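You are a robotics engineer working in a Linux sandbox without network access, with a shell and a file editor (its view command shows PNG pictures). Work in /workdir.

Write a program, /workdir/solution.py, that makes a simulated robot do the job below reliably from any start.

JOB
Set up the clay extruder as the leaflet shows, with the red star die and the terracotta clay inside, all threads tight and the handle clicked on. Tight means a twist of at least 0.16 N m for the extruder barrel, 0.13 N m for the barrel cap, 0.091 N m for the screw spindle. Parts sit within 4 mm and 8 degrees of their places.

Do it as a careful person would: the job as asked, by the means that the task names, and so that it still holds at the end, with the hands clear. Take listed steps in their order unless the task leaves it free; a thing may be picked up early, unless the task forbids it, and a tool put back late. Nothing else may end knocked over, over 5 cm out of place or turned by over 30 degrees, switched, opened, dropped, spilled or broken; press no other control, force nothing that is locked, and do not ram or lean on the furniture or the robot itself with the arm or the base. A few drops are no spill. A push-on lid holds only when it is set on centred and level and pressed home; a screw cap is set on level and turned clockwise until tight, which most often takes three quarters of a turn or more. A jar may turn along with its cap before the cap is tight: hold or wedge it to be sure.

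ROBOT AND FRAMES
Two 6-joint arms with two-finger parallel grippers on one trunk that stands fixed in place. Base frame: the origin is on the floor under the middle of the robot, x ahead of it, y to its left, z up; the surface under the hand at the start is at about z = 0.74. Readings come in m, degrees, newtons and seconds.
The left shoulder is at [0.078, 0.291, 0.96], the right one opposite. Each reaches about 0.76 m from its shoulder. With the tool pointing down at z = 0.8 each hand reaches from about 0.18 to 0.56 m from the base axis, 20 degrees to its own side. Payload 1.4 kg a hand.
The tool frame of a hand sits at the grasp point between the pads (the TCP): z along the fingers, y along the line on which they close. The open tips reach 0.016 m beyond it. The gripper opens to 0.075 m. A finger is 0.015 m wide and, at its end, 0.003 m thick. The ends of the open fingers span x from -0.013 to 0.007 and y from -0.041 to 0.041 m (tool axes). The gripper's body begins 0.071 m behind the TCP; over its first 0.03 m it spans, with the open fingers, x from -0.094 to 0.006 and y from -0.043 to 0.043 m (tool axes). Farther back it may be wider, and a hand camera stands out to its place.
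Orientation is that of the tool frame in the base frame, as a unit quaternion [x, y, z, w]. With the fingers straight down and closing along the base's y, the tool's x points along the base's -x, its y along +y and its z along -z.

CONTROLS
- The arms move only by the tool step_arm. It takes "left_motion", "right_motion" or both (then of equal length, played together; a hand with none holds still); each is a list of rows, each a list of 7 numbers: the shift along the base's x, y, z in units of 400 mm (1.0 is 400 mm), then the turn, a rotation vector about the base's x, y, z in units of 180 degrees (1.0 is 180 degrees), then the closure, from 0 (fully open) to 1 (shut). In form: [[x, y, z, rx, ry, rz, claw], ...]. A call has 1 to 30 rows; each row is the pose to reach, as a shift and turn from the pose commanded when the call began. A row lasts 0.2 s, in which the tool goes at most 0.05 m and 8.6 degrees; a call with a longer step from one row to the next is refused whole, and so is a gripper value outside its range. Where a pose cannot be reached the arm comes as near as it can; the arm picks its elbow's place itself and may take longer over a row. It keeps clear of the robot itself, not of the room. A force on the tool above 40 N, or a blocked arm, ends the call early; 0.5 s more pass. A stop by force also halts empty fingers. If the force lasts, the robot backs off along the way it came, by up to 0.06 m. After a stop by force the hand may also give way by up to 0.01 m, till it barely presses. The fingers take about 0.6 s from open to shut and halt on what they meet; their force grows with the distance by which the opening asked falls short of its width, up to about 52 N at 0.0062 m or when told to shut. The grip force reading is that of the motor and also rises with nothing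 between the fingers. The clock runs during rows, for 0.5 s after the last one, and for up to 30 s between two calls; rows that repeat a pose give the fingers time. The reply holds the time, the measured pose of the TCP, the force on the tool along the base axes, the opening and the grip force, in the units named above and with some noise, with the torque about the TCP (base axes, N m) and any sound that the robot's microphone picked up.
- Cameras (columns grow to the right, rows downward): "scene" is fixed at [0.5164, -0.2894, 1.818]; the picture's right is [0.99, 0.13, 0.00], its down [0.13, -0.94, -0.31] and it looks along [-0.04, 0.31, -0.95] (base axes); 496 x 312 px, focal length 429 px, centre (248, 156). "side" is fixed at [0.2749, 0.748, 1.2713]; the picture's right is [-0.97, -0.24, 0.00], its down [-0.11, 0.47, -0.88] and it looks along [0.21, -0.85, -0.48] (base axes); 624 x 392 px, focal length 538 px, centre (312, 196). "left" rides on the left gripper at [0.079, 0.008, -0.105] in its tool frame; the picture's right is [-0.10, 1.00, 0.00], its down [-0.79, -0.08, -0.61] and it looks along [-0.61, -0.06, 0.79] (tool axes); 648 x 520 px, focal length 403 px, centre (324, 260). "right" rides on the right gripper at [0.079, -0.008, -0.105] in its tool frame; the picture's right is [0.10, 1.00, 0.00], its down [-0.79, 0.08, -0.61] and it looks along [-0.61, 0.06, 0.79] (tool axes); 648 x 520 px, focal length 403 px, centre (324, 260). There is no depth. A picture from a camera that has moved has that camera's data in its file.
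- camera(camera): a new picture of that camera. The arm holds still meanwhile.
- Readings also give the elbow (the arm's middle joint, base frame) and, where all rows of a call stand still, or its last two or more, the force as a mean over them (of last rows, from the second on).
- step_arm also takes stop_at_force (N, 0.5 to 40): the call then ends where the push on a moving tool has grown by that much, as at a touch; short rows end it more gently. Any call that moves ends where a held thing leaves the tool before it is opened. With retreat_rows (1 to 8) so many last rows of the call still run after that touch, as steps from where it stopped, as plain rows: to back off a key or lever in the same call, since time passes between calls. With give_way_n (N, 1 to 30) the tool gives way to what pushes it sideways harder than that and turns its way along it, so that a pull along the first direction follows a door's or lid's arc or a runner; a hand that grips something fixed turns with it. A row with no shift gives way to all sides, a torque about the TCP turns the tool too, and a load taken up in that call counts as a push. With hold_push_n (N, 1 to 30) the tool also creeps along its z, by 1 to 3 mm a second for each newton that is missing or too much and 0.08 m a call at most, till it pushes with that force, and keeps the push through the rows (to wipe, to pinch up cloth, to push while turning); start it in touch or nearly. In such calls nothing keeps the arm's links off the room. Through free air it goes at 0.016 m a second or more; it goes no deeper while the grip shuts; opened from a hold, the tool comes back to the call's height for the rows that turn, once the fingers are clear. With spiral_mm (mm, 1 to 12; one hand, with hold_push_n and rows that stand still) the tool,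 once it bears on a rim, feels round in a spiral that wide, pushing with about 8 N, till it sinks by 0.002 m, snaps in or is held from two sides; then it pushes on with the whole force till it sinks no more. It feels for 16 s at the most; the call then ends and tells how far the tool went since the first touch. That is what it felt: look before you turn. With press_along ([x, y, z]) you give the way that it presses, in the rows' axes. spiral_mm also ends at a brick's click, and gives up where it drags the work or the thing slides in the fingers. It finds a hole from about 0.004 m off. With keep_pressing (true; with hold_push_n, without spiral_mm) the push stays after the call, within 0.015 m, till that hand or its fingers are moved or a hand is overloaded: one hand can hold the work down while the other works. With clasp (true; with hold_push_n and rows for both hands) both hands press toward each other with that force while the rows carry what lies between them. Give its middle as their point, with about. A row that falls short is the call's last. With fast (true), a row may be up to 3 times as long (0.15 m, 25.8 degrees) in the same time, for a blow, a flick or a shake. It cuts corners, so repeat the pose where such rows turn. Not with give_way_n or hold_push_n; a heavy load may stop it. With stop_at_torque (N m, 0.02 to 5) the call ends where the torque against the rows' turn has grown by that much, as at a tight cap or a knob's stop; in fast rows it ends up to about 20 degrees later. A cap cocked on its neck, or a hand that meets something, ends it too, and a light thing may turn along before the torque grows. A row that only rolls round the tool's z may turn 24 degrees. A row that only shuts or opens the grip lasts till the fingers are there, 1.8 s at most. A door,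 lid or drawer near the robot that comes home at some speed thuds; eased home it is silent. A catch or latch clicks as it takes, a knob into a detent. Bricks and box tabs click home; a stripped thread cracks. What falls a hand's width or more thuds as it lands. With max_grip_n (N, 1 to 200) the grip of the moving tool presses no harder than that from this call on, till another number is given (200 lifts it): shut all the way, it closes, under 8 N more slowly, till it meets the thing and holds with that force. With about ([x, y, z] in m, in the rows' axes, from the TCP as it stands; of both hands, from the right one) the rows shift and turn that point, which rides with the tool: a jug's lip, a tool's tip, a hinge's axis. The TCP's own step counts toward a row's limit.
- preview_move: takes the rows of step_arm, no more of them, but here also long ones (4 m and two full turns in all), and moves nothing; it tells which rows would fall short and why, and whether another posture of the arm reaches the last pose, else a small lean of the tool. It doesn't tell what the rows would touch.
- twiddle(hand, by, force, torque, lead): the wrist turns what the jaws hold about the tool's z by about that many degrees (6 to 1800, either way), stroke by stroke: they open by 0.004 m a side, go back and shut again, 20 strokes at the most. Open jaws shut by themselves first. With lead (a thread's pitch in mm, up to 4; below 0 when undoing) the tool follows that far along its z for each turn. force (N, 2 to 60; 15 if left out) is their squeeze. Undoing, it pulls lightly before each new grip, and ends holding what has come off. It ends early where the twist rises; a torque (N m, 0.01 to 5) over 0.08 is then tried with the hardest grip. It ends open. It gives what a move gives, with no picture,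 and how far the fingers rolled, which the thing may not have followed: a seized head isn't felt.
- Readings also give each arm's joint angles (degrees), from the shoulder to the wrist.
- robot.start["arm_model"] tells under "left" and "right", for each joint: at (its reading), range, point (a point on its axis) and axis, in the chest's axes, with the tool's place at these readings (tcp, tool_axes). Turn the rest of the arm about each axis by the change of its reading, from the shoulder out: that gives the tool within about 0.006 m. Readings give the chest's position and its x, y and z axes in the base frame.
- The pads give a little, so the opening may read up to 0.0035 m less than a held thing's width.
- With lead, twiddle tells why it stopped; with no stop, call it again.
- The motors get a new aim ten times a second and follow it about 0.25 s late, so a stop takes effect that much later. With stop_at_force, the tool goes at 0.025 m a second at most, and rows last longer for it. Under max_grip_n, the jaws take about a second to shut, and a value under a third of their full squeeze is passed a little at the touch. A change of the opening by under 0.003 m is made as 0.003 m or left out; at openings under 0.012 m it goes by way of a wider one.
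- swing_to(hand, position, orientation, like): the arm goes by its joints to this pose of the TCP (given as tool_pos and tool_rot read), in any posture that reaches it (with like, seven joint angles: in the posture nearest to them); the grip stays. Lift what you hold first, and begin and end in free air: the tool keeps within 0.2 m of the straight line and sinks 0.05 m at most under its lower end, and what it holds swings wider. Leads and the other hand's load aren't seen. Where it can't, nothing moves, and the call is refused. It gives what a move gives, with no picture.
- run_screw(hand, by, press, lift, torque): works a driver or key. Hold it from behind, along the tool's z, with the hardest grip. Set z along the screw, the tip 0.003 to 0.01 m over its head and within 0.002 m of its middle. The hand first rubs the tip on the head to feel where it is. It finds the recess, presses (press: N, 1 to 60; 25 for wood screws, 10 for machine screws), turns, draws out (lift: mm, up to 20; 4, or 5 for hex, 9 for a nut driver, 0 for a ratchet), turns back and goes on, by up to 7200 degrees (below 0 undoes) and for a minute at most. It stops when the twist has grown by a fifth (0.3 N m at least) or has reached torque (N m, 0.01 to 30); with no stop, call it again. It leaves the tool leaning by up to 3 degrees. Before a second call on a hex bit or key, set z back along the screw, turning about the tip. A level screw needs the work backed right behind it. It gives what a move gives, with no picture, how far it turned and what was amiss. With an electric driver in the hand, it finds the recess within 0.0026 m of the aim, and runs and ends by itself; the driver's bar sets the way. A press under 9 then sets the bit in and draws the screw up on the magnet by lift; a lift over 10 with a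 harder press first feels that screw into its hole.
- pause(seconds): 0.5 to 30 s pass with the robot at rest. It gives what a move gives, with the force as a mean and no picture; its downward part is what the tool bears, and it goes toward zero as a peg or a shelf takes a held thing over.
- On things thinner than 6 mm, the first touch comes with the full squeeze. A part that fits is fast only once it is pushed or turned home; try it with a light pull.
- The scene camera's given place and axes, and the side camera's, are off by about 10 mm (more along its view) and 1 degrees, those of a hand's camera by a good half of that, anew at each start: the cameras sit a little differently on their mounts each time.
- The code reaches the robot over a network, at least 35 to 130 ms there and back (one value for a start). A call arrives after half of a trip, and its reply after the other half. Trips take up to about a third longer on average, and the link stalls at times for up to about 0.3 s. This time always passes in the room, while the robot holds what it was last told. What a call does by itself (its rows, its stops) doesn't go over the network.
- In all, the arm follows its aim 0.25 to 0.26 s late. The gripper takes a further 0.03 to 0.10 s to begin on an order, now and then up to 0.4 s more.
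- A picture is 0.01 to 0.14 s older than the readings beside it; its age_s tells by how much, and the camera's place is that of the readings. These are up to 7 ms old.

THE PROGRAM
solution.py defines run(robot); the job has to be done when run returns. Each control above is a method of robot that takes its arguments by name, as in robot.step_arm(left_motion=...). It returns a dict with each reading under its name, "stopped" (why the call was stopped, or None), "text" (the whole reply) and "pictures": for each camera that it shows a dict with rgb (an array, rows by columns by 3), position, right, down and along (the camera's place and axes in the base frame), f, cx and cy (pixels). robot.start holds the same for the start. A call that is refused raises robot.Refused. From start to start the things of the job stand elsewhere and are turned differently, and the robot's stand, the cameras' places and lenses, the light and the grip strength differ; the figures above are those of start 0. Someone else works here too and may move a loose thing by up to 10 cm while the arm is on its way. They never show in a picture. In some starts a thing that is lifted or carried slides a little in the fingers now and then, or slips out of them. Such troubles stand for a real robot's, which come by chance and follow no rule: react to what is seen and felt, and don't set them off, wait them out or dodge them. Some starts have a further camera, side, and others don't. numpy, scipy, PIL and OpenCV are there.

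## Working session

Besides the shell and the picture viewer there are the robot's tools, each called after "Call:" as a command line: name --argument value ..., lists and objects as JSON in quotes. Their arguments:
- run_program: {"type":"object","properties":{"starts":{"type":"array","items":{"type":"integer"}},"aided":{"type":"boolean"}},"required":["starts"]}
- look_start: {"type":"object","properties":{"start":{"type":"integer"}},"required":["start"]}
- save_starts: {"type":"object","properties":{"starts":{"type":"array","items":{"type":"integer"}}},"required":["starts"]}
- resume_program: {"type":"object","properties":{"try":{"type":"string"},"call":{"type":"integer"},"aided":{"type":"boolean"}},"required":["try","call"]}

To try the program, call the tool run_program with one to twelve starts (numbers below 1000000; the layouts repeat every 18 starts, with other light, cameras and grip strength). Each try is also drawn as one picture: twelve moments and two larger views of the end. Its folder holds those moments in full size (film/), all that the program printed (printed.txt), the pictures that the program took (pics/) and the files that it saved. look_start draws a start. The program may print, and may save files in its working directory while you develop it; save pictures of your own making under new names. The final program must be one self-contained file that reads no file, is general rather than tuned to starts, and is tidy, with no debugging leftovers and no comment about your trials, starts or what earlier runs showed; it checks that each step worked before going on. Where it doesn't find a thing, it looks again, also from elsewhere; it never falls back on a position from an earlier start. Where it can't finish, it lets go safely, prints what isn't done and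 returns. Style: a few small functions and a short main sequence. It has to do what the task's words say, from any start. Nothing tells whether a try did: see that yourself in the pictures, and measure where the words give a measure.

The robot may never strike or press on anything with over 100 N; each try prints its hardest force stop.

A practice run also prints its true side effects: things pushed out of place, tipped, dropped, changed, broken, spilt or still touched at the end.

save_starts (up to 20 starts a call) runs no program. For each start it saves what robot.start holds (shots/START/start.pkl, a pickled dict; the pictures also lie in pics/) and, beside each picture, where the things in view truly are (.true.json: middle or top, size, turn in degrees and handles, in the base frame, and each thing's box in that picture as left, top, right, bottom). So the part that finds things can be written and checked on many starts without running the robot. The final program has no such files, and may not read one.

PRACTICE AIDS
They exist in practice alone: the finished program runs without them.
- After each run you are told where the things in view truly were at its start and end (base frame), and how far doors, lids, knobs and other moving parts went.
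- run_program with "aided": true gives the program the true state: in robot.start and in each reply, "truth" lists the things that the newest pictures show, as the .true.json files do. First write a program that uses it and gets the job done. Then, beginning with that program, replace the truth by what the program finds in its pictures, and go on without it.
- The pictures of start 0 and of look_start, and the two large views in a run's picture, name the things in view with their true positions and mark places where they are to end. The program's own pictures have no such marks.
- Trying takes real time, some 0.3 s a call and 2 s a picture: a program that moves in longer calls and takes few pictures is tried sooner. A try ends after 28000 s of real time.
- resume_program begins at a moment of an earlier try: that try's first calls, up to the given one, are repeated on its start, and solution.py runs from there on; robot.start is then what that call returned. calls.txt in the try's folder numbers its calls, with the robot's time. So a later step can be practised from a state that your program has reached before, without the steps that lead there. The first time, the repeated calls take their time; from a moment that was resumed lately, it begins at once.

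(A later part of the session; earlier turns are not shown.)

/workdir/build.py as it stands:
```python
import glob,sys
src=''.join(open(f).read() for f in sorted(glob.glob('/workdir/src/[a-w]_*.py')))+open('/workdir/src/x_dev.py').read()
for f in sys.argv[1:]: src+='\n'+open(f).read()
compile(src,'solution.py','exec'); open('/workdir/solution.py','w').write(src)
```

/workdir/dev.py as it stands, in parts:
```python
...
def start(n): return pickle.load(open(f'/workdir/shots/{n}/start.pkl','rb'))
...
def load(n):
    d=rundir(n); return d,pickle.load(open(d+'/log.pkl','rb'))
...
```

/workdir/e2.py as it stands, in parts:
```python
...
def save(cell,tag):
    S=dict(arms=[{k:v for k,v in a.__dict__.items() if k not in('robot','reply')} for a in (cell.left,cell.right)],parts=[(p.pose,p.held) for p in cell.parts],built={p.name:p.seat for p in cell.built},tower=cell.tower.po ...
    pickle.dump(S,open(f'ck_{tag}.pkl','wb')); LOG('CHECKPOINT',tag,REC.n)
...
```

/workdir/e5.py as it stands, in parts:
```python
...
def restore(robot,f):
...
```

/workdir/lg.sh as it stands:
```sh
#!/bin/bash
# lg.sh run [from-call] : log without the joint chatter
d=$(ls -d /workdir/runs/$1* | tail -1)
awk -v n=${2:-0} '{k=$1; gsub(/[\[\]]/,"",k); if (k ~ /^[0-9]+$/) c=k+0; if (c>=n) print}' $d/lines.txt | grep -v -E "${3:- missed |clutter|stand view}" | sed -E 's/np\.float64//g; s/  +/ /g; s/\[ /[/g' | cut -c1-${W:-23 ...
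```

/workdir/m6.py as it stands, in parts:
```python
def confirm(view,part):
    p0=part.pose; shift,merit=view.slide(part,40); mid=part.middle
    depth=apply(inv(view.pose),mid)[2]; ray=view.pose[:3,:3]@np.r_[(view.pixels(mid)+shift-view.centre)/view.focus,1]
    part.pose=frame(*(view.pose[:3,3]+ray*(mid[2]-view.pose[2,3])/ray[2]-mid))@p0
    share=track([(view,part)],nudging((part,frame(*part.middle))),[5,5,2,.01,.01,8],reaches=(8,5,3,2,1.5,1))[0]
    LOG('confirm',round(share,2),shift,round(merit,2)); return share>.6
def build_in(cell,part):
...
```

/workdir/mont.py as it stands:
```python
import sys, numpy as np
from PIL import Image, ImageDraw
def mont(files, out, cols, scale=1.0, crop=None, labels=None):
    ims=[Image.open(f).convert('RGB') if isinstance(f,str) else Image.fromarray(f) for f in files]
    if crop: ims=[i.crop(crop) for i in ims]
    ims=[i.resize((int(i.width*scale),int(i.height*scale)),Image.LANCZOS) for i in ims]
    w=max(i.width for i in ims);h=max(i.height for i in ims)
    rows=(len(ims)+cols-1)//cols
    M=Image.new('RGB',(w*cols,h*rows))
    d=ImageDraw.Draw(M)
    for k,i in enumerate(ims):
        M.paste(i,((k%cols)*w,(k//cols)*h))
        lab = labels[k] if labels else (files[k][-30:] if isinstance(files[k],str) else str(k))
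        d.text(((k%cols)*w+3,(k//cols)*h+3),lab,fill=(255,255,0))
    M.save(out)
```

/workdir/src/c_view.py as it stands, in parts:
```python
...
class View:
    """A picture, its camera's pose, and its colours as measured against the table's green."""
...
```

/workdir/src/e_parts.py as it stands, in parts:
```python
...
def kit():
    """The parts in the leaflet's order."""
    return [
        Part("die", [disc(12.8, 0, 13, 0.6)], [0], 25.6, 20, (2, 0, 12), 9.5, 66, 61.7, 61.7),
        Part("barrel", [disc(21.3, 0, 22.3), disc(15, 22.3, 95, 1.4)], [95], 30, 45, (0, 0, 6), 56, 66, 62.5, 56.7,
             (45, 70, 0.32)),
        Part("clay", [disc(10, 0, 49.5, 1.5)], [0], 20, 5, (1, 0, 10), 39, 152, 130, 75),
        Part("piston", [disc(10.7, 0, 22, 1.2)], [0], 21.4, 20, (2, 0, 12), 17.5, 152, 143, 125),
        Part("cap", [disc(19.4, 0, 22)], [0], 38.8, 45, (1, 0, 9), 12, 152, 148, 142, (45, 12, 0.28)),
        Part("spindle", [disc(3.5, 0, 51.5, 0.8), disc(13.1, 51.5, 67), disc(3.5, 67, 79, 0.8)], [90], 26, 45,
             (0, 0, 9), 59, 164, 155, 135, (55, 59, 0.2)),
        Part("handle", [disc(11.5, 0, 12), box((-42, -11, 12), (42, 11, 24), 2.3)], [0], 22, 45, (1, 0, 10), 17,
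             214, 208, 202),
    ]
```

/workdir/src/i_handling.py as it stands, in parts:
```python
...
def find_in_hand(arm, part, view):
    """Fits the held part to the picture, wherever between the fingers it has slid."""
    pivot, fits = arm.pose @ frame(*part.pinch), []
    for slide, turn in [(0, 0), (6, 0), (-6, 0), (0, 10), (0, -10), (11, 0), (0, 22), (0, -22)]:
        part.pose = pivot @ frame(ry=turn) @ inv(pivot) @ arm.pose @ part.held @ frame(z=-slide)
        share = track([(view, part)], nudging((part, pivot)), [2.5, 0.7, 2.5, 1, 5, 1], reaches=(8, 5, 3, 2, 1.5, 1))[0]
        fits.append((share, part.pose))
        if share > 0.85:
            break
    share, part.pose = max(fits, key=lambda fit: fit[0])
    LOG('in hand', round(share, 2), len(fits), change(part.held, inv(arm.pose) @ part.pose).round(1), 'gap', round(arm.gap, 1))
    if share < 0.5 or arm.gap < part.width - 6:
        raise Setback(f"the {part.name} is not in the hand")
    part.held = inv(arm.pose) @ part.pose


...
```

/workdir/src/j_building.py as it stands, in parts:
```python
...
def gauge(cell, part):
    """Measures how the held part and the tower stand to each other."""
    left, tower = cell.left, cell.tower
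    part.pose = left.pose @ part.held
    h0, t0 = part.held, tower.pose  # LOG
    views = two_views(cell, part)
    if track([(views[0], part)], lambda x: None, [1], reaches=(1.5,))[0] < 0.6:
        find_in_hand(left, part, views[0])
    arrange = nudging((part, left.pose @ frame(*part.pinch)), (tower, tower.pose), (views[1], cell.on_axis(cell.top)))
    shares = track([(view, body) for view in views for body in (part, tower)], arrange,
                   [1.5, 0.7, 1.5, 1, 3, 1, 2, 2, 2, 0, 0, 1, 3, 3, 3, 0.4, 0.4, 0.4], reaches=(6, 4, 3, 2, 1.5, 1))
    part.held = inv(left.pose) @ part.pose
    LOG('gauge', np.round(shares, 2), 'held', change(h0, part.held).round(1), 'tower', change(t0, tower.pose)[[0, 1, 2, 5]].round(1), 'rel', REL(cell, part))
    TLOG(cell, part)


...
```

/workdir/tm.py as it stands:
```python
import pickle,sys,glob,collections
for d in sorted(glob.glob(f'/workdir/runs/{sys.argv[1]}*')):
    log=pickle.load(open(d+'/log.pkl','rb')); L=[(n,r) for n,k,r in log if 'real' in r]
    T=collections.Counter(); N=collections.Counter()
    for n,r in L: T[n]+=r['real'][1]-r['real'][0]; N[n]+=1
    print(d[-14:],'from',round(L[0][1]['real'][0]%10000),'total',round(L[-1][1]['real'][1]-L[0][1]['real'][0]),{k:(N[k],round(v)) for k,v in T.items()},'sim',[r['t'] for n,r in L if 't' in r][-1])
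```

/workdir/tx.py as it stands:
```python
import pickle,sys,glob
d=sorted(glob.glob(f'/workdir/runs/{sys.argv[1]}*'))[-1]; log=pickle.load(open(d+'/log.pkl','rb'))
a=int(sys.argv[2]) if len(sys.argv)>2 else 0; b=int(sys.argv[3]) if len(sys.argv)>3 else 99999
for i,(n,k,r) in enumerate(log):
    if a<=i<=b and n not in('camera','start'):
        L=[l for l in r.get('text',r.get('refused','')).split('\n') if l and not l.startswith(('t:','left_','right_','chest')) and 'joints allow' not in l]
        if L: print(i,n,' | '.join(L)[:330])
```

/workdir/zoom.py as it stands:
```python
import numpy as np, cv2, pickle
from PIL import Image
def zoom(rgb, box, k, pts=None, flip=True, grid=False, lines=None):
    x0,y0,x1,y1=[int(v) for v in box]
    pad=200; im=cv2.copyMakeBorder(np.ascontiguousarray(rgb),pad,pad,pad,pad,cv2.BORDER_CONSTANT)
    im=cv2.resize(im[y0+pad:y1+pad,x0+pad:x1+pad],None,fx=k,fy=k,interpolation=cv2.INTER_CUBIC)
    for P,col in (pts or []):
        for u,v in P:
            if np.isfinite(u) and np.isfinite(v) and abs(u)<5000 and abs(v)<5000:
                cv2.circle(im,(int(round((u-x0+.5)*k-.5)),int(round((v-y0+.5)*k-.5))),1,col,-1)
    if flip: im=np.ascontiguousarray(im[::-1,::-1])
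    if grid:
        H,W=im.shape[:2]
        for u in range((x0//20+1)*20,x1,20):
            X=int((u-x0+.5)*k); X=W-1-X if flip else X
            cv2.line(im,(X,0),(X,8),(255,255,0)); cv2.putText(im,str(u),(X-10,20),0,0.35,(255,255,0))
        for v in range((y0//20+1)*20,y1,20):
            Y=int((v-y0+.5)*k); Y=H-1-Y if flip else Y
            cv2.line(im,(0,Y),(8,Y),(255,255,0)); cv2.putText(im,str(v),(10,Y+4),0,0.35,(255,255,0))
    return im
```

View /workdir/v/a.png

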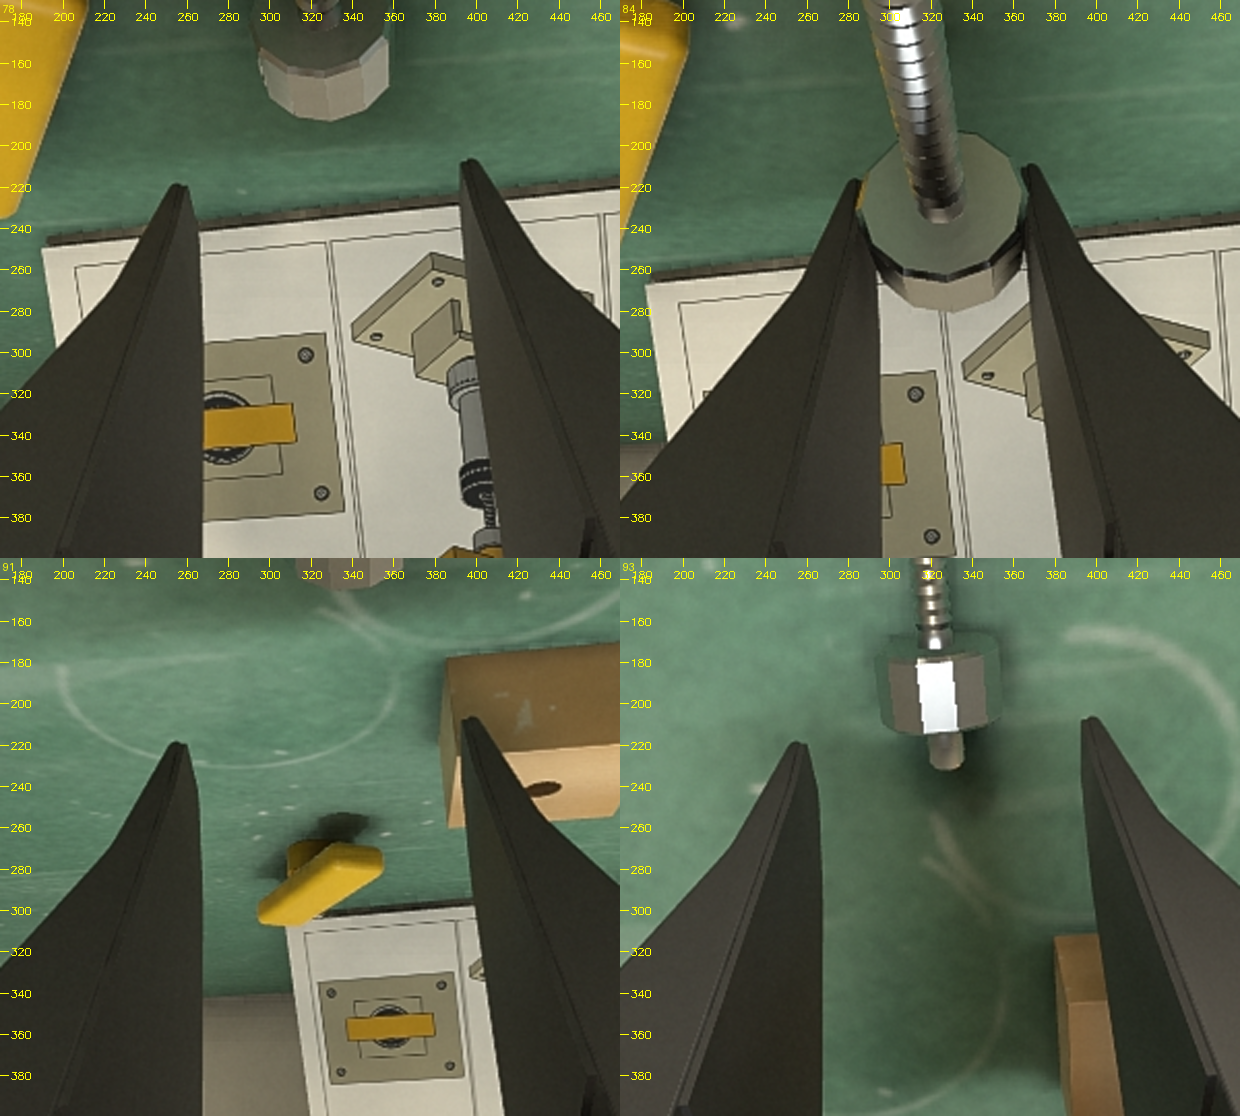

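```bash
cd /workdir; sed -i 's/\[disc(3.5, 0, 51.5, 0.8), disc(13.1, 51.5, 67), disc(3.5, 67, 79, 0.8)\]/[disc(3.8, 0, 51.5, 0.8), disc(13.2, 51.5, 67), disc(3.5, 67, 79, 0.8)]/' src/e_parts.py
sed -i 's/if share < 0.5 or arm.gap/if share < 0.4 or arm.gap/' src/i_handling.py; sed -i 's/reaches=(1.5,))\[0\] < 0.6/reaches=(1.5,))[0] < 0.45/' src/j_building.py
sed -i 's/return share>.6/return share>.4/; /^def main/,$d' m6.py; cat >> m6.py <<'E'
def main(robot):
    cell=restore(robot,'/workdir/runs/022_start8/ck_cap.pkl'); L,R=cell.left,cell.right
    die,barrel,clay,piston,cap,spindle,handle=cell.parts
    build_in(cell,spindle)
    handle.entry=cell.top; handle.landing=cell.top-5; handle.seat=cell.top-12
    build_in(cell,handle)
E
python3 build.py e5.py m6.py; grep CHECKPOINT runs/022_start8/lines.txt | tail -1; sed -n '362,366p' runs/022_start8/calls.txt
```

```text
[75] CHECKPOINT cap 75
362 780.2 s step_arm
363 780.3 s camera
364 780.4 s camera
365 789.9 s step_arm
366 798.7 s step_arm
```

Call:
resume_program --try "022_start8" --call 364 --aided true

```text
start 8: the program ran to its end; ended at 1234 s after 204 calls; force stops 0; side effects: none; picture: runs/023_start8/film.png
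truly, at the start (base frame, m): star die middle [0.629, 0.277, 0.746], turned -128.0 degrees; terracotta clay roll middle [0.346, 0.474, 0.765], turned 73.0 degrees; brass piston middle [0.476, 0.454, 0.751], turned -164.0 degrees; extruder barrel middle [0.286, 0.316, 0.759], turned -114.0 degrees; barrel cap middle [0.448, 0.073, 0.751], turned 119.0 degrees; screw spindle middle [0.588, 0.167, 0.753], turned -178.0 degrees; tee handle middle [0.615, 0.101, 0.752], turned 150.0 degrees; stamper channel middle [0.43, -0.291, 0.762], turned -86.0 degrees; stamper cradle middle [0.445, -0.5, 0.755], turned -90.0 degrees; letter a block middle [0.505, -0.32, 0.754], turned 86.0 degrees; letter e block middle [0.505, -0.26, 0.754], turned -90.0 degrees; square die middle [0.425, 0.48, 0.746], turned -70.0 degrees; extruder stand middle [0.462, 0.3, 0.773], turned -90.0 degrees; strap die middle [0.425, 0.54, 0.746], turned -70.0 degrees; spindle block middle [0.5, 0.175, 0.755], turned -90.0 degrees
truly, at the end (base frame, m): brass piston middle [0.457, 0.303, 0.876], turned -97.0 degrees; extruder barrel middle [0.458, 0.303, 0.844], turned -144.0 degrees; barrel cap middle [0.458, 0.303, 0.893], turned -172.0 degrees; screw spindle middle [0.458, 0.303, 0.928], turned -123.0 degrees; tee handle middle [0.458, 0.303, 0.968], turned -179.0 degrees; extruder stand middle [0.46, 0.303, 0.773], turned -88.0 degrees; spindle block middle [0.5, 0.175, 0.755], turned -90.0 degrees; square die middle [0.425, 0.48, 0.746], turned -70.0 degrees; strap die middle [0.425, 0.54, 0.746], turned -70.0 degrees; extruder leaflet middle [0.791, 0.292, 0.873], turned -85.0 degrees
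```

```bash
cd /workdir; W=200 ./lg.sh 023 0 'settle |missed|CHECKP|  back' | head -150; python3 tx.py 023; python3 tm.py 023
```

```text
[0] PICK spindle left 0.78 120 0 t 780.2
[3] confirm 0.86 [-12 12] 0.32
[3] pregrasp [5.5 -3.8 2. 0. -0. 0.5]
[7] miss [0.3 -0.3 1.2 -0.3 -0.1 0.1]
[10] in hand 0.79 8 [-0.5 -1. 5.7 -0.3 -2. -0.5] gap 25.3
[10] TRUTH spindle [584. 168. 783.] -78.0 92 model [592.6 163.7 784. ]
[14] laid [-0.1 0.1 -1.8 -0.3 0.3 -0.2] [0.0, -1.3, 2.7]
[17] confirm 0.69 [-14 0] 0.39
[17] TRUTH spindle [376. 122. 754.] -92.0 90 model [379.4 115. 752.2]
[17] PICK spindle left 0.95 75 0 t 825.3
[19] confirm 0.54 [0 -10] 0.46
[19] pregrasp [-3.9 -0.9 -4. -0. 0. 0.9]
[25] miss [-0.6 0.3 -1.9 -0.4 0.4 -0.2]
[28] in hand 0.67 8 [-4.5 -0.6 4.9 0.1 -0.6 -0.4] gap 25.7
[28] TRUTH spindle [376. 121. 794.] -92.0 90 model [379.8 115.2 785. ]
[32] gauge [0.73 0.92 0.8 0.83] held [0.8 0. -3.5 -0.1 3.9 0.3] tower [2.5 2.9 0.6 0.1] rel [-8.7 -6.5 174.6 5.9 1.3 34.2]
[32] TRUTH spindle [-6.5 -8. 170.5] -127.0 4 stand [463. 301.] -91.0
[35] in hand 0.68 8 [-3.7 0.3 8.7 -0.1 -7.3 0.1] gap 25.7
[35] gauge [0.72 0.68 0.79 0.83] held [-2.8 0.5 4.9 -0.2 -3.4 0.4] tower [2.2 1.8 -0.5 -0.3] rel [0.7 1.9 168.3 -1.3 -2.7 35.1]
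[35] TRUTH spindle [-0.5 -3. 161.5] -127.0 5 stand [463. 301.] -91.0
[42] settled [0. 0.5 168. -2.3 -0.3 35.8]
[43] sunk [3.5 2.4 166. -2.6 -0.5 36.3] [-3.0, 1.2, 4.8]
[44] landed [4.8 4. 165.4 -2.4 -0.3 36.6] [-6.2, 1.0, 4.7]
[46] gauge [0.69 0.85 0.8 0.86] held [1.2 0.5 -5. -0.1 5.3 0.7] tower [-0.1 -0.4 -0.8 -0.4] rel [0.4 1.7 166.1 2.2 2.3 36.6]
[46] TRUTH spindle [0.5 0. 160.5] -127.0 0 stand [463. 301.] -91.0
[49] gauge [0.71 0.97 0.73 0.87] held [-0. -0. -0.4 0. 0.2 -0.3] tower [-2.6 -1.6 2.8 -0. ] rel [0.5 1.9 166.5 0.3 1. 35.3]
[49] TRUTH spindle [-1.5 0. 159.5] -129.0 1 stand [463. 301.] -91.0
[56] settled [-1.9 1.3 167.1 1.2 2.2 33.9]
[57] sunk [2.3 1.8 164.6 1. 1.8 33.9] [-2.9, 2.4, 3.0]
[58] landed [4.3 2.7 164.4 -1.8 -0.6 35.7] [1.6, 3.0, 7.2]
[60] gauge [0.7 0.93 0.83 0.84] held [5.1 0.3 -7. -0. 2.6 0.2] tower [-1.9 -0.6 -2.3 0.2] rel [-0.2 -1.1 162.5 0.4 0.8 35.7]
[60] TRUTH spindle [0.5 0. 160.5] -129.0 0 stand [463. 301.] -91.0
[63] gauge [0.73 0.92 0.83 0.84] held [1.7 -0.2 -1.8 0.1 -0.6 -0.4] tower [-3.5 -2.3 2.7 -0.1] rel [0.9 0.6 161.4 0. 0.7 34.6]
[63] TRUTH spindle [-0.5 -1. 160.5] -131.0 0 stand [463. 301.] -91.0
[70] settled [-4.3 2.6 162.6 1.1 0.9 32.9]
[71] sunk [-2.3 3.1 159.6 1.1 0.6 32.8] [-3.0, 2.6, 4.1]
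[72] landed [0.3 3.9 159.4 -1.4 -0.2 36.4] [-6.3, 4.0, 4.4]
[74] gauge [0.73 0.44 0.8 0.79] held [0.3 -0. -1.1 -0. 1.2 0.2] tower [-0.9 0. 0. 2.4] rel [0.3 3.2 159.2 -0.3 0.4 36.4]
[74] TRUTH spindle [-0.5 0. 160.5] -129.0 0 stand [460. 303.] -88.0
[75] first [0.9 0.7 158.5 -1.1 -0.6 -34.9] [-4.7, -3.5, 3.4] [-0.21, -0.1, 0.14]
[78] measure [0.69 1. 0.91 0.81] tower [-2.1 1.6 -0.4 0.7] part [0.4 -0. 159.9 0.7 -0.2 -0. ]
[78] TRUTH spindle [-0.5 0. 159.5] 160.0 0 stand [460. 303.] -88.0
[84] probe t 946.7 45.0 [0.6 0.3 1.7] gap 25.3 F [4.6, -3.1, 4.1] Mz 0.12 z 159.5 155.0 0 stand [460. 303.] -88.0
[85] stroke t 951.7 -49.2 [1.4 2.2 -1.1] gap 25.2 F [-5.7, -3.8, 7.9] Mz 0.12 z 158.5 59.0 0 stand [460. 303.] -88.0
[89] probe t 962.8 44.9 [0.7 0.4 0.2] gap 25.5 F [4.4, -3.1, 3.8] Mz 0.16 z 158.5 54.0 0 stand [460. 303.] -88.0
[90] stroke t 968.2 -49.4 [1.3 2.7 -2.8] gap 25.3 F [-5.9, -4.2, 6.8] Mz 0.1 z 157.5 -38.0 0 stand [460. 303.] -88.0
[92] probe t 976.0 45.2 [0.8 -0.3 -0.2] gap 25.8 F [3.7, -3.6, 4.3] Mz 0.13 z 157.5 -43.0 0 stand [460. 303.] -88.0
[93] stroke t 981.8 -49.5 [1.4 2.5 -3.1] gap 25.8 F [-5.8, -4.1, 6.3] Mz 0.09 z 156.5 -137.0 0 stand [460. 303.] -88.0
[95] probe t 989.7 44.9 [0.3 0.1 -1. ] gap 25.7 F [5.1, -3.1, 3.5] Mz 0.16 z 156.5 -143.0 0 stand [460. 303.] -88.0
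[96] stroke t 994.3 -49.5 [1.2 2.8 -3.7] gap 25.5 F [-6.0, -2.8, 5.3] Mz 0.08 z 156.5 121.0 0 stand [460. 303.] -88.0
[99] measure [0.8 0.99 0.87 0.86] tower [2.9 -1.5 -1.1 0.9] part [0.1 0.2 156.5 1.3 0.1 0. ]
[99] TRUTH spindle [-0.5 0. 156.5] 121.0 0 stand [460. 303.] -88.0
[103] probe t 1008.1 45.7 [-2.3 0.7 -1.9] gap 25.7 F [2.8, -3.3, 2.8] Mz 0.13 z 156.5 117.0 0 stand [460. 303.] -88.0
[104] stroke t 1012.3 -49.1 [-1.7 3.7 -4.6] gap 25.3 F [-7.2, -3.3, 5.3] Mz 0.09 z 155.5 22.0 0 stand [460. 303.] -88.0
[106] probe t 1020.0 45.1 [-2.6 1.4 -0.5] gap 25.8 F [3.1, -3.8, 5.0] Mz 0.14 z 155.5 18.0 0 stand [460. 303.] -88.0
[107] stroke t 1023.0 0.5 [-0.3 1.2 0.9] gap 25.8 F [1.1, 1.6, 3.2] Mz -0.17 STOP z 155.5 -27.0 1 stand [460. 303.] -88.0
[112] probe t 1031.9 45.3 [-2. 1.3 -0.4] gap 25.3 F [5.2, -3.3, 3.4] Mz 0.15 z 154.5 -31.0 0 stand [460. 303.] -88.0
[113] stroke t 1034.8 1.3 [-1.3 1.1 0.2] gap 25.3 F [1.2, 2.1, 2.8] Mz -0.14 STOP z 154.5 -75.0 1 stand [460. 303.] -88.0
[119] probe t 1045.3 45.2 [-2.2 1. -1.4] gap 25.8 F [4.8, -3.1, 3.8] Mz 0.09 z 154.5 -79.0 0 stand [460. 303.] -88.0
[120] stroke t 1050.5 -49.2 [-1.2 3.3 -3.7] gap 25.8 F [-7.7, -3.0, 6.2] Mz 0.06 z 153.5 -174.0 0 stand [460. 303.] -88.0
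[123] measure [0.8 1. 0.8 0.88] tower [0.1 -0.6 -0.1 -0.2] part [0.1 0.4 154. 2. 0.4 0. ]
[123] TRUTH spindle [-0.5 0. 153.5] -174.0 0 stand [460. 303.] -88.0
[128] probe t 1065.2 45.7 [-0.9 2.5 2. ] gap 25.3 F [5.8, -2.9, 2.7] Mz 0.14 z 153.5 -179.0 0 stand [460. 303.] -88.0
[129] stroke t 1069.7 -49.3 [0.6 2.3 -0.9] gap 25.3 F [-7.9, -3.4, 7.7] Mz 0.14 z 152.5 86.0 0 stand [460. 303.] -88.0
[131] probe t 1077.0 45.5 [-2.9 0.9 -1.1] gap 25.8 F [6.0, -3.3, 4.3] Mz 0.12 z 152.5 81.0 0 stand [460. 303.] -88.0
[132] stroke t 1082.2 -49.5 [-1.6 4. -3.8] gap 25.7 F [-9.3, -3.0, 6.8] Mz 0.05 z 151.5 -12.0 0 stand [460. 303.] -88.0
[134] probe t 1089.7 45.4 [-3.3 1.1 -2.2] gap 25.8 F [4.9, -3.8, 2.7] Mz 0.12 z 151.5 -17.0 0 stand [460. 303.] -88.0
[135] stroke t 1094.1 -33.9 [-0.2 2.8 -1.4] gap 25.8 F [2.1, 3.0, 3.3] Mz -0.11 STOP z 152.5 -96.0 1 stand [461. 303.] -88.0
[139] probe t 1102.5 45.5 [-2.4 1.6 0.2] gap 25.7 F [5.6, -3.0, 3.7] Mz 0.11 z 151.5 -97.0 0 stand [460. 303.] -88.0
[140] stroke t 1107.7 -49.4 [-0.8 3.3 -2.6] gap 25.3 F [-8.7, -2.6, 6.6] Mz 0.06 z 150.5 172.0 0 stand [460. 303.] -88.0
[143] measure [0.79 1. 0.88 0.87] tower [0. 0.3 0. 0.2] part [-0. 0.4 150.9 1.4 0.2 -0. ]
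[143] TRUTH spindle [0.5 0. 150.5] 172.0 0 stand [460. 303.] -88.0
[145] probe t 1117.7 45.4 [-2.2 1. -2.3] gap 25.8 F [6.8, -3.8, 2.2] Mz 0.11 z 150.5 168.0 0 stand [460. 303.] -88.0
[146] stroke t 1122.5 -49.2 [-1.1 4. -4.9] gap 25.8 F [-7.7, -3.4, 4.8] Mz 0.12 z 149.5 73.0 0 stand [460. 303.] -88.0
[148] probe t 1130.0 45.4 [-2.4 0. -0.7] gap 25.7 F [5.7, -2.2, 4.3] Mz 0.13 z 149.5 68.0 0 stand [460. 303.] -88.0
[149] stroke t 1134.4 -49.4 [-1.4 4. -3.3] gap 25.7 F [-8.3, -3.0, 5.7] Mz 0.07 z 148.5 -28.0 0 stand [460. 303.] -88.0
[151] probe t 1142.0 45.2 [-3.3 0.8 -1.1] gap 25.3 F [5.6, -3.3, 4.3] Mz 0.15 z 148.5 -33.0 0 stand [460. 303.] -88.0
[152] stroke t 1147.2 -48.4 [-1.5 3.2 -1.5] gap 25.3 F [-1.0, -0.9, 2.1] Mz 0.29 STOP z 148.5 -123.0 0 stand [460. 303.] -88.0
[156] probe t 1156.2 45.6 [-4.1 -0. -2.5] gap 25.3 F [5.6, -4.0, 3.1] Mz 0.31 z 148.5 -123.0 0 stand [460. 303.] -88.0
[157] probe t 1157.4 42.3 [-4.3 0.5 -2.9] gap 25.3 F [5.1, -4.3, 4.5] Mz 0.57 z 148.5 -123.0 0 stand [460. 303.] -88.0
[161] measure [0.89 1. 0.89 0.81] tower [-0.2 3.6 -0.7 -0.2] part [-0.1 0.1 148.4 0. 0.3 -0. ]
[161] TRUTH spindle [0.5 0. 148.5] -123.0 0 stand [460. 303.] -88.0
[161] PICK handle left 0.98 30 0 t 1161.1
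[164] confirm 0.85 [-4 18] 0.35
[164] pregrasp [4.8 -5.1 5.3 0. 0. 0.5]
[170] miss [0.5 -0.2 1.7 0.3 -0.1 -1.1]
[173] in hand 0.96 1 [0.4 0.3 1.9 0.6 0.2 -0.2] gap 21.8
[173] TRUTH handle [619. 102. 808.] 151.0 1 model [623.1 95.6 811.8]
[177] in hand 0.97 1 [-0.2 -0.6 0.7 0.1 0.1 -0.1] gap 21.8
[177] gauge [0.97 0.83 0.87 0.96] held [-0.5 -0.8 1.2 0.5 -0.1 -0.4] tower [0.6 -0.6 -0.4 0.3] rel [2.2 -0.1 256.3 -1.8 0.5 1.2]
[177] TRUTH handle [3.5 0. 256. ] -179.0 2 stand [460. 303.] -88.0
[180] gauge [0.94 0.97 0.88 0.97] held [-0. 0.1 0.2 0.3 -0.2 -0.1] tower [-0.1 -1.1 -0.1 0.5] rel [-1.8 0.6 231. 0.6 0.1 0.8]
[180] TRUTH handle [-0.5 1. 231. ] -179.0 0 stand [460. 303.] -88.0
[187] settled [0.4 0.6 233.1 -0.2 0. -0. ]
[188] sunk [0.8 0.8 223.9 1.1 0. 0. ] [-4.7, 0.1, 1.6]
[189] landed [-1.5 -0.5 219.5 0.5 0.1 1. ] [8.4, 1.8, 3.2]
[191] in hand 0.97 1 [-0.1 -0.2 -0.7 -0.2 0.1 0.1] gap 21.8
[191] gauge [0.98 0.93 0.93 0.94] held [-0.4 -0.3 -0.3 -0.1 -0.1 0. ] tower [0.1 -0.3 0.7 0.4] rel [-1.4 -0.5 219.2 0.4 -0. 1. ]
[191] TRUTH handle [-0.5 0. 220. ] -179.0 1 stand [460. 303.] -88.0
[192] press 4 [-0.9 0.5 216.9 -0.3 0.2 1. ] [5.0, -1.1, 5.5] []
[192] TRUTH handle [-0.5 0. 218. ] -179.0 1 stand [460. 303.] -88.0
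[193] press 8 [-0.9 -1.3 214. 0.2 0.1 0.9] [-7.8, 1.3, 5.6] []
[193] TRUTH handle [0.5 -1. 217. ] -179.0 1 stand [460. 303.] -88.0
[194] press 12 [-0.3 1.9 213.3 0.4 -0.1 1.3] [-7.2, -1.3, 11.4] []
[194] TRUTH handle [0.5 0. 217. ] -179.0 1 stand [460. 303.] -88.0
[195] press 16 [-1. -2.4 214.4 0.2 0.4 0.6] [2.9, 0.4, 13.7] []
[195] TRUTH handle [0.5 0. 217. ] -179.0 1 stand [460. 303.] -88.0
[196] press 20 [-1.2 1.9 207.9 1. -0.1 1.2] [-7.5, 0.1, 17.5] []
[196] TRUTH handle [0.5 0. 216. ] -179.0 1 stand [460. 303.] -88.0
[197] press 24 [-1.7 -2.3 211.7 0.4 0.2 0.8] [-0.7, 2.3, 18.9] []
[197] TRUTH handle [0.5 0. 216. ] -179.0 1 stand [460. 303.] -88.0
[198] press 28 [-3.1 1.1 209.1 0.6 0. 1.1] [-2.0, 0.8, 21.6] []
[198] TRUTH handle [0.5 0. 216. ] -179.0 1 stand [460. 303.] -88.0
[199] press 32 [-3.8 -1. 202.1 1.6 -0.1 0.8] [-8.3, 1.5, 27.1] []
[199] TRUTH handle [0.5 0. 216. ] -179.0 1 stand [460. 303.] -88.0
[200] press 36 [-4.6 0.3 203.2 1.4 -0. 1.1] [-0.8, 0.7, 27.8] []
[200] TRUTH handle [0.5 0. 216. ] -179.0 1 stand [460. 303.] -88.0
[204] measure [0.41 0.28 0.81 0.89] tower [-5.2 1.6 -2. 0. ] part [-0.8 -0.4 214.5 -0.7 -1. -0. ]
[204] TRUTH handle [0.5 0. 216. ] -179.0 0 stand [460. 303.] -88.0
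107 step_arm stopped in row 11 (left hand): the torque grew by the amount asked; the commanded pose is now the measured one
113 step_arm stopped in row 11 (left hand): the torque grew by the amount asked; the commanded pose is now the measured one
135 step_arm stopped in row 14 (left hand): the torque grew by the amount asked; the commanded pose is now the measured one
152 step_arm stopped in row 16 (left hand): the torque grew by the amount asked; the commanded pose is now the measured one
196 step_arm heard: snap
uns/023_start8 from 4154 total 791 {'step_arm': (161, 685), 'camera': (39, 44), 'swing_to': (4, 2)} sim 1234.0
```

Call:
save_starts --starts '[18,19,20,21,22,23,24,25,27,28,29,30,31,32,33,34,35,44]'

```text
shots/18: start.pkl, pics/000_scene.true.json, pics/000_right.true.json, pics/000_left.true.json, pics/000_side.true.json
shots/19: start.pkl, pics/000_scene.true.json, pics/000_right.true.json, pics/000_left.true.json, pics/000_side.true.json
shots/20: start.pkl, pics/000_scene.true.json, pics/000_right.true.json, pics/000_left.true.json, pics/000_side.true.json
shots/21: start.pkl, pics/000_scene.true.json, pics/000_right.true.json, pics/000_left.true.json, pics/000_side.true.json
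shots/22: start.pkl, pics/000_scene.true.json, pics/000_right.true.json, pics/000_left.true.json, pics/000_side.true.json
shots/23: start.pkl, pics/000_scene.true.json, pics/000_right.true.json, pics/000_left.true.json, pics/000_side.true.json
shots/24: start.pkl, pics/000_scene.true.json, pics/000_right.true.json, pics/000_left.true.json, pics/000_side.true.json
shots/25: start.pkl, pics/000_scene.true.json, pics/000_right.true.json, pics/000_left.true.json, pics/000_side.true.json
shots/27: start.pkl, pics/000_scene.true.json, pics/000_right.true.json, pics/000_left.true.json, pics/000_side.true.json
shots/28: start.pkl, pics/000_scene.true.json, pics/000_right.true.json, pics/000_left.true.json, pics/000_side.true.json
shots/29: start.pkl, pics/000_scene.true.json, pics/000_right.true.json, pics/000_left.true.json, pics/000_side.true.json
shots/30: start.pkl, pics/000_scene.true.json, pics/000_right.true.json, pics/000_left.true.json, pics/000_side.true.json
shots/31: start.pkl, pics/000_scene.true.json, pics/000_right.true.json, pics/000_left.true.json, pics/000_side.true.json
shots/32: start.pkl, pics/000_scene.true.json, pics/000_right.true.json, pics/000_left.true.json, pics/000_side.true.json
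shots/33: start.pkl, pics/000_scene.true.json, pics/000_right.true.json, pics/000_left.true.json, pics/000_side.true.json
shots/34: start.pkl, pics/000_scene.true.json, pics/000_right.true.json, pics/000_left.true.json, pics/000_side.true.json
shots/35: start.pkl, pics/000_scene.true.json, pics/000_right.true.json, pics/000_left.true.json, pics/000_side.true.json
shots/44: start.pkl, pics/000_scene.true.json, pics/000_right.true.json, pics/000_left.true.json, pics/000_side.true.json
```

```bash
cd /workdir; cat > t_crop.py <<'E'
from dev import *
import json
N=['star die','terracotta clay roll','brass piston','barrel cap','screw spindle','extruder barrel','tee handle','spindle block']
rows=[]
for name in N:
    ims=[]
    for n in map(int,sys.argv[1:]):
        p=start(n)['pictures']['scene']; T={t['name']:t for t in json.load(open(f'shots/{n}/pics/000_scene.true.json'))['things']}
        if name not in T: ims.append(np.zeros((104,104,3),np.uint8)); continue
        b=T[name]['box']; c=((b[0]+b[2])//2,(b[1]+b[3])//2); ims.append(zoom(p['rgb'],(c[0]-26,c[1]-26,c[0]+26,c[1]+26),2,flip=False))
    rows.append(np.hstack(ims))
Image.fromarray(np.vstack(rows)).save('v/a.png')
E
python3 t_crop.py 0 1 2 3 4 5 6 7 8 9 10 11; python3 -c "
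from dev import *
mont([start(n)['pictures']['scene']['rgb'] for n in (2,7,15,16,9,13)],'v/b.png',3)"
```

```text
Traceback (most recent call last):
  File "/workdir/t_crop.py", line 10, in <module>
    b=T[name]['box']; c=((b[0]+b[2])//2,(b[1]+b[3])//2); ims.append(zoom(p['rgb'],(c[0]-26,c[1]-26,c[0]+26,c[1]+26),2,flip=False))
      ~~~~~~~^^^^^^^
KeyError: 'box'
```

View /workdir/v/a.png

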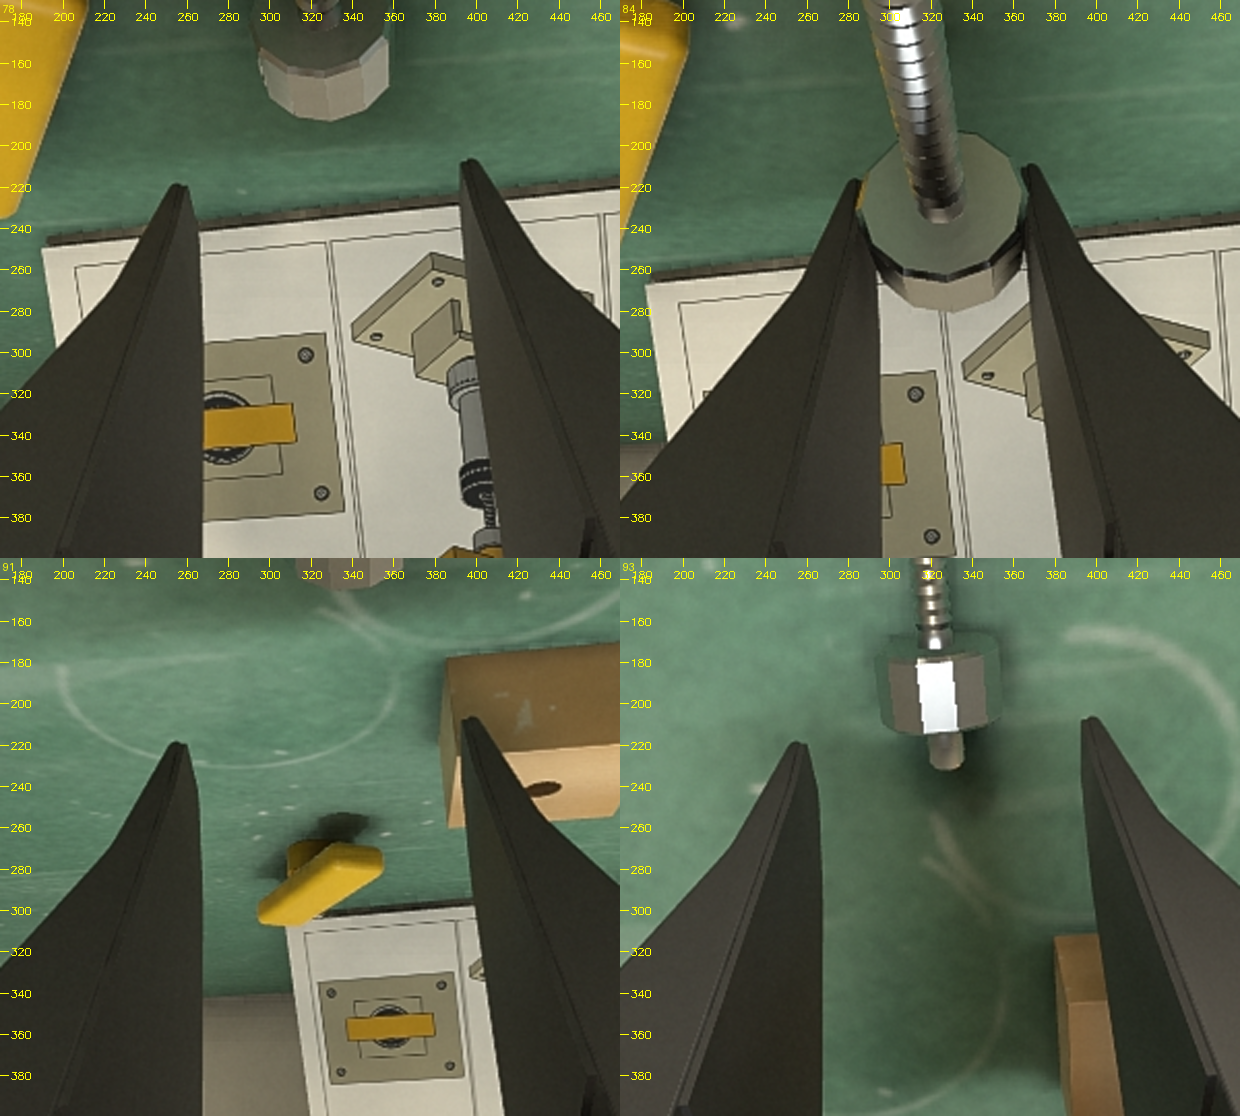

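View /workdir/v/b.png

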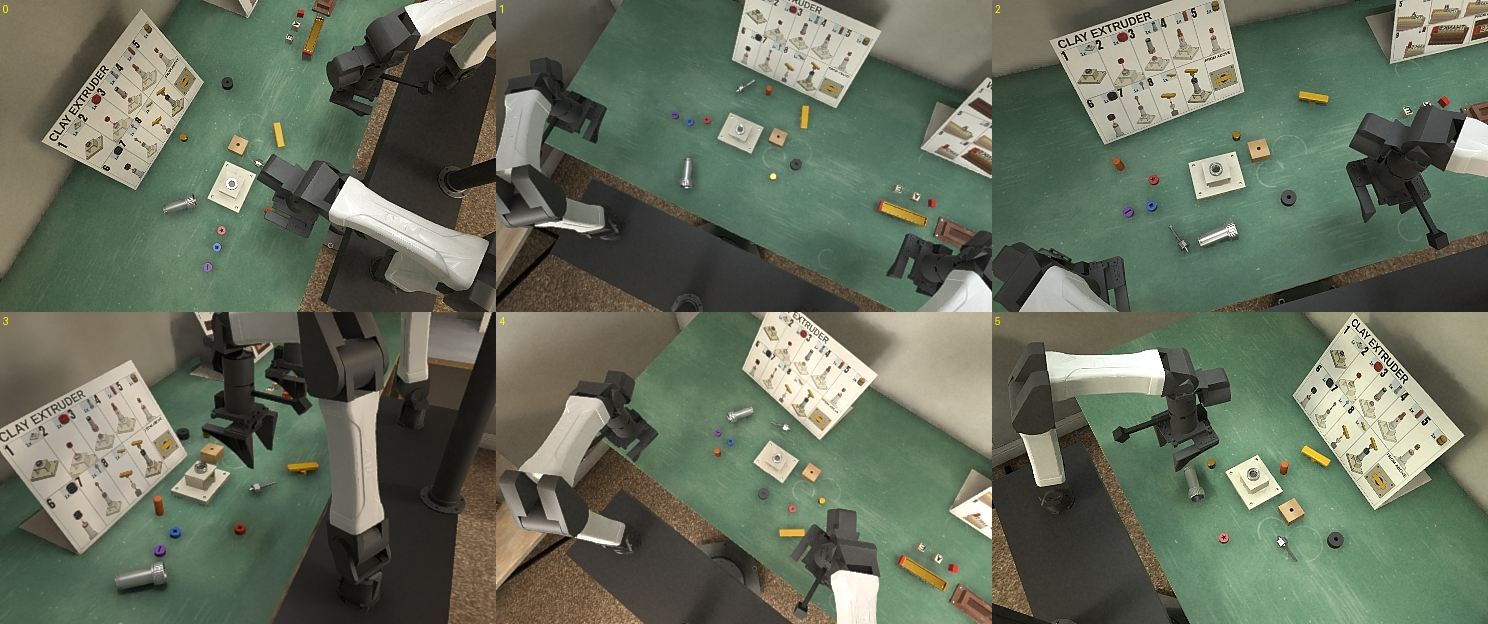

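```bash
cd /workdir; head -c 900 shots/0/pics/000_left.true.json; echo; cat > t_col.py <<'E'
from dev import *
import json
from plot import *
N=['star die','terracotta clay roll','brass piston','barrel cap','screw spindle','extruder barrel','tee handle','spindle block','extruder stand','strap die','square die']
S={k:[] for k in N}; tab=[]
for n in sorted(map(int,os.listdir('shots'))):
    st=start(n)
    for c in ('left','right','side'):
        if c not in st['pictures']: continue
        v=View(st['pictures'][c]); rgb=np.log(v.rgb.astype(float)+12); tab.append((np.median((rgb[...,1]-rgb[...,0])-v.cool),np.median((rgb[...,1]-rgb[...,2])-v.warm),np.exp(np.median(rgb.mean(2)-v.light))))
        for t in json.load(open(f'shots/{n}/pics/000_{c}.true.json'))['things']:
            b=[x for k,x in t.items() if 'box' in k or 'pixel' in k]
            if t['name'] in S and b:
                x0,y0,x1,y1=map(int,b[0]); w,h=(x1-x0)//5,(y1-y0)//5; sl=np.s_[y0+h:y1-h,x0+w:x1-w]; m=(v.off_green[sl]>.8)&((v.light[sl]>-.7)|('cap' in t['name']))
                if m.sum()>25 and m.mean()>.15: S[t['name']].append([np.median(a[sl][m]) for a in (v.cool,v.warm,v.light)])
print('table',np.percentile(tab,[0,10,50,90,100],axis=0).T)
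for k,a in S.items():
    if a: print(k,len(a),np.percentile(a,[5,25,50,75,95],axis=0).T.round(2).tolist())
E
python3 t_col.py
```

```text
{"time_s": 0.0, "things": [{"name": "star die", "centre": [0.417, 0.231, 0.746], "size": [0.026, 0.025, 0.013], "yaw": 12.0, "tilt": 0, "foot_top_z": [0.74, 0.753], "box": [414, 203, 445, 234]}, {"name": "terracotta clay roll", "centre": [0.62, 0.171, 0.765], "size": [0.02, 0.02, 0.05], "yaw": -174.0, "tilt": 0, "foot_top_z": [0.74, 0.79], "box": [362, 355, 382, 398]}, {"name": "brass piston", "centre": [0.517, -0.14, 0.751], "size": [0.022, 0.021, 0.022], "yaw": -46.0, "tilt": 0, "foot_top_z": [0.74, 0.762], "box": [76, 308, 105, 334]}, {"name": "extruder barrel", "centre": [0.594, 0.253, 0.759], "size": [0.043, 0.043, 0.095], "yaw": -176.0, "tilt": 95, "foot_top_z": [0.733, 0.785], "box": [424, 315, 458, 397]}, {"name": "barrel cap", "centre": [0.617, -0.208, 0.751], "size": [0.039, 0.039, 0.022], "yaw": -57.0, "tilt": 0, "foot_top_z": [0.74, 0.762], "box": [55, 363, 94, 394]}, {"name"
table [[  0.13   0.2    0.24   0.28   0.34]
 [  0.1    0.16   0.2    0.25   0.32]
 [ 67.09  92.64 116.55 137.96 183.51]]
star die 77 [[-1.23, -1.18, -1.15, -1.09, -0.98], [-0.13, -0.09, -0.08, -0.07, -0.03], [-0.37, -0.24, -0.19, -0.15, -0.07]]
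terracotta clay roll 70 [[-0.89, -0.87, -0.86, -0.84, -0.8], [0.42, 0.46, 0.48, 0.5, 0.51], [-0.63, -0.56, -0.49, -0.43, -0.25]]
brass piston 73 [[-0.53, -0.51, -0.49, -0.45, -0.37], [0.55, 0.66, 0.78, 0.82, 0.85], [-0.55, -0.41, -0.29, -0.15, -0.03]]
barrel cap 83 [[-0.26, -0.24, -0.23, -0.22, -0.2], [-0.18, -0.17, -0.14, -0.1, -0.07], [-1.08, -0.95, -0.71, -0.5, -0.36]]
screw spindle 76 [[-0.26, -0.25, -0.24, -0.22, -0.2], [-0.15, -0.1, -0.09, -0.07, -0.04], [-0.1, 0.05, 0.12, 0.2, 0.3]]
extruder barrel 82 [[-0.28, -0.26, -0.25, -0.24, -0.22], [-0.15, -0.12, -0.09, -0.06, -0.04], [-0.36, 0.03, 0.19, 0.3, 0.47]]
tee handle 77 [[-0.48, -0.47, -0.45, -0.44, -0.35], [0.67, 0.8, 0.92, 1.01, 1.12], [-0.25, 0.05, 0.16, 0.2, 0.26]]
spindle block 78 [[-0.44, -0.42, -0.41, -0.4, -0.32], [0.07, 0.12, 0.15, 0.19, 0.23], [-0.28, -0.1, 0.08, 0.34, 0.4]]
extruder stand 92 [[-0.29, -0.29, -0.28, -0.27, -0.26], [-0.1, -0.07, -0.06, -0.04, -0.0], [0.01, 0.27, 0.35, 0.47, 0.6]]
strap die 67 [[-0.66, -0.64, -0.62, -0.59, -0.53], [-0.8, -0.79, -0.76, -0.72, -0.65], [-0.34, -0.11, -0.01, 0.02, 0.08]]
square die 62 [[0.07, 0.11, 0.14, 0.16, 0.18], [-0.68, -0.67, -0.65, -0.64, -0.59], [-0.28, -0.14, -0.06, -0.01, 0.07]]
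```

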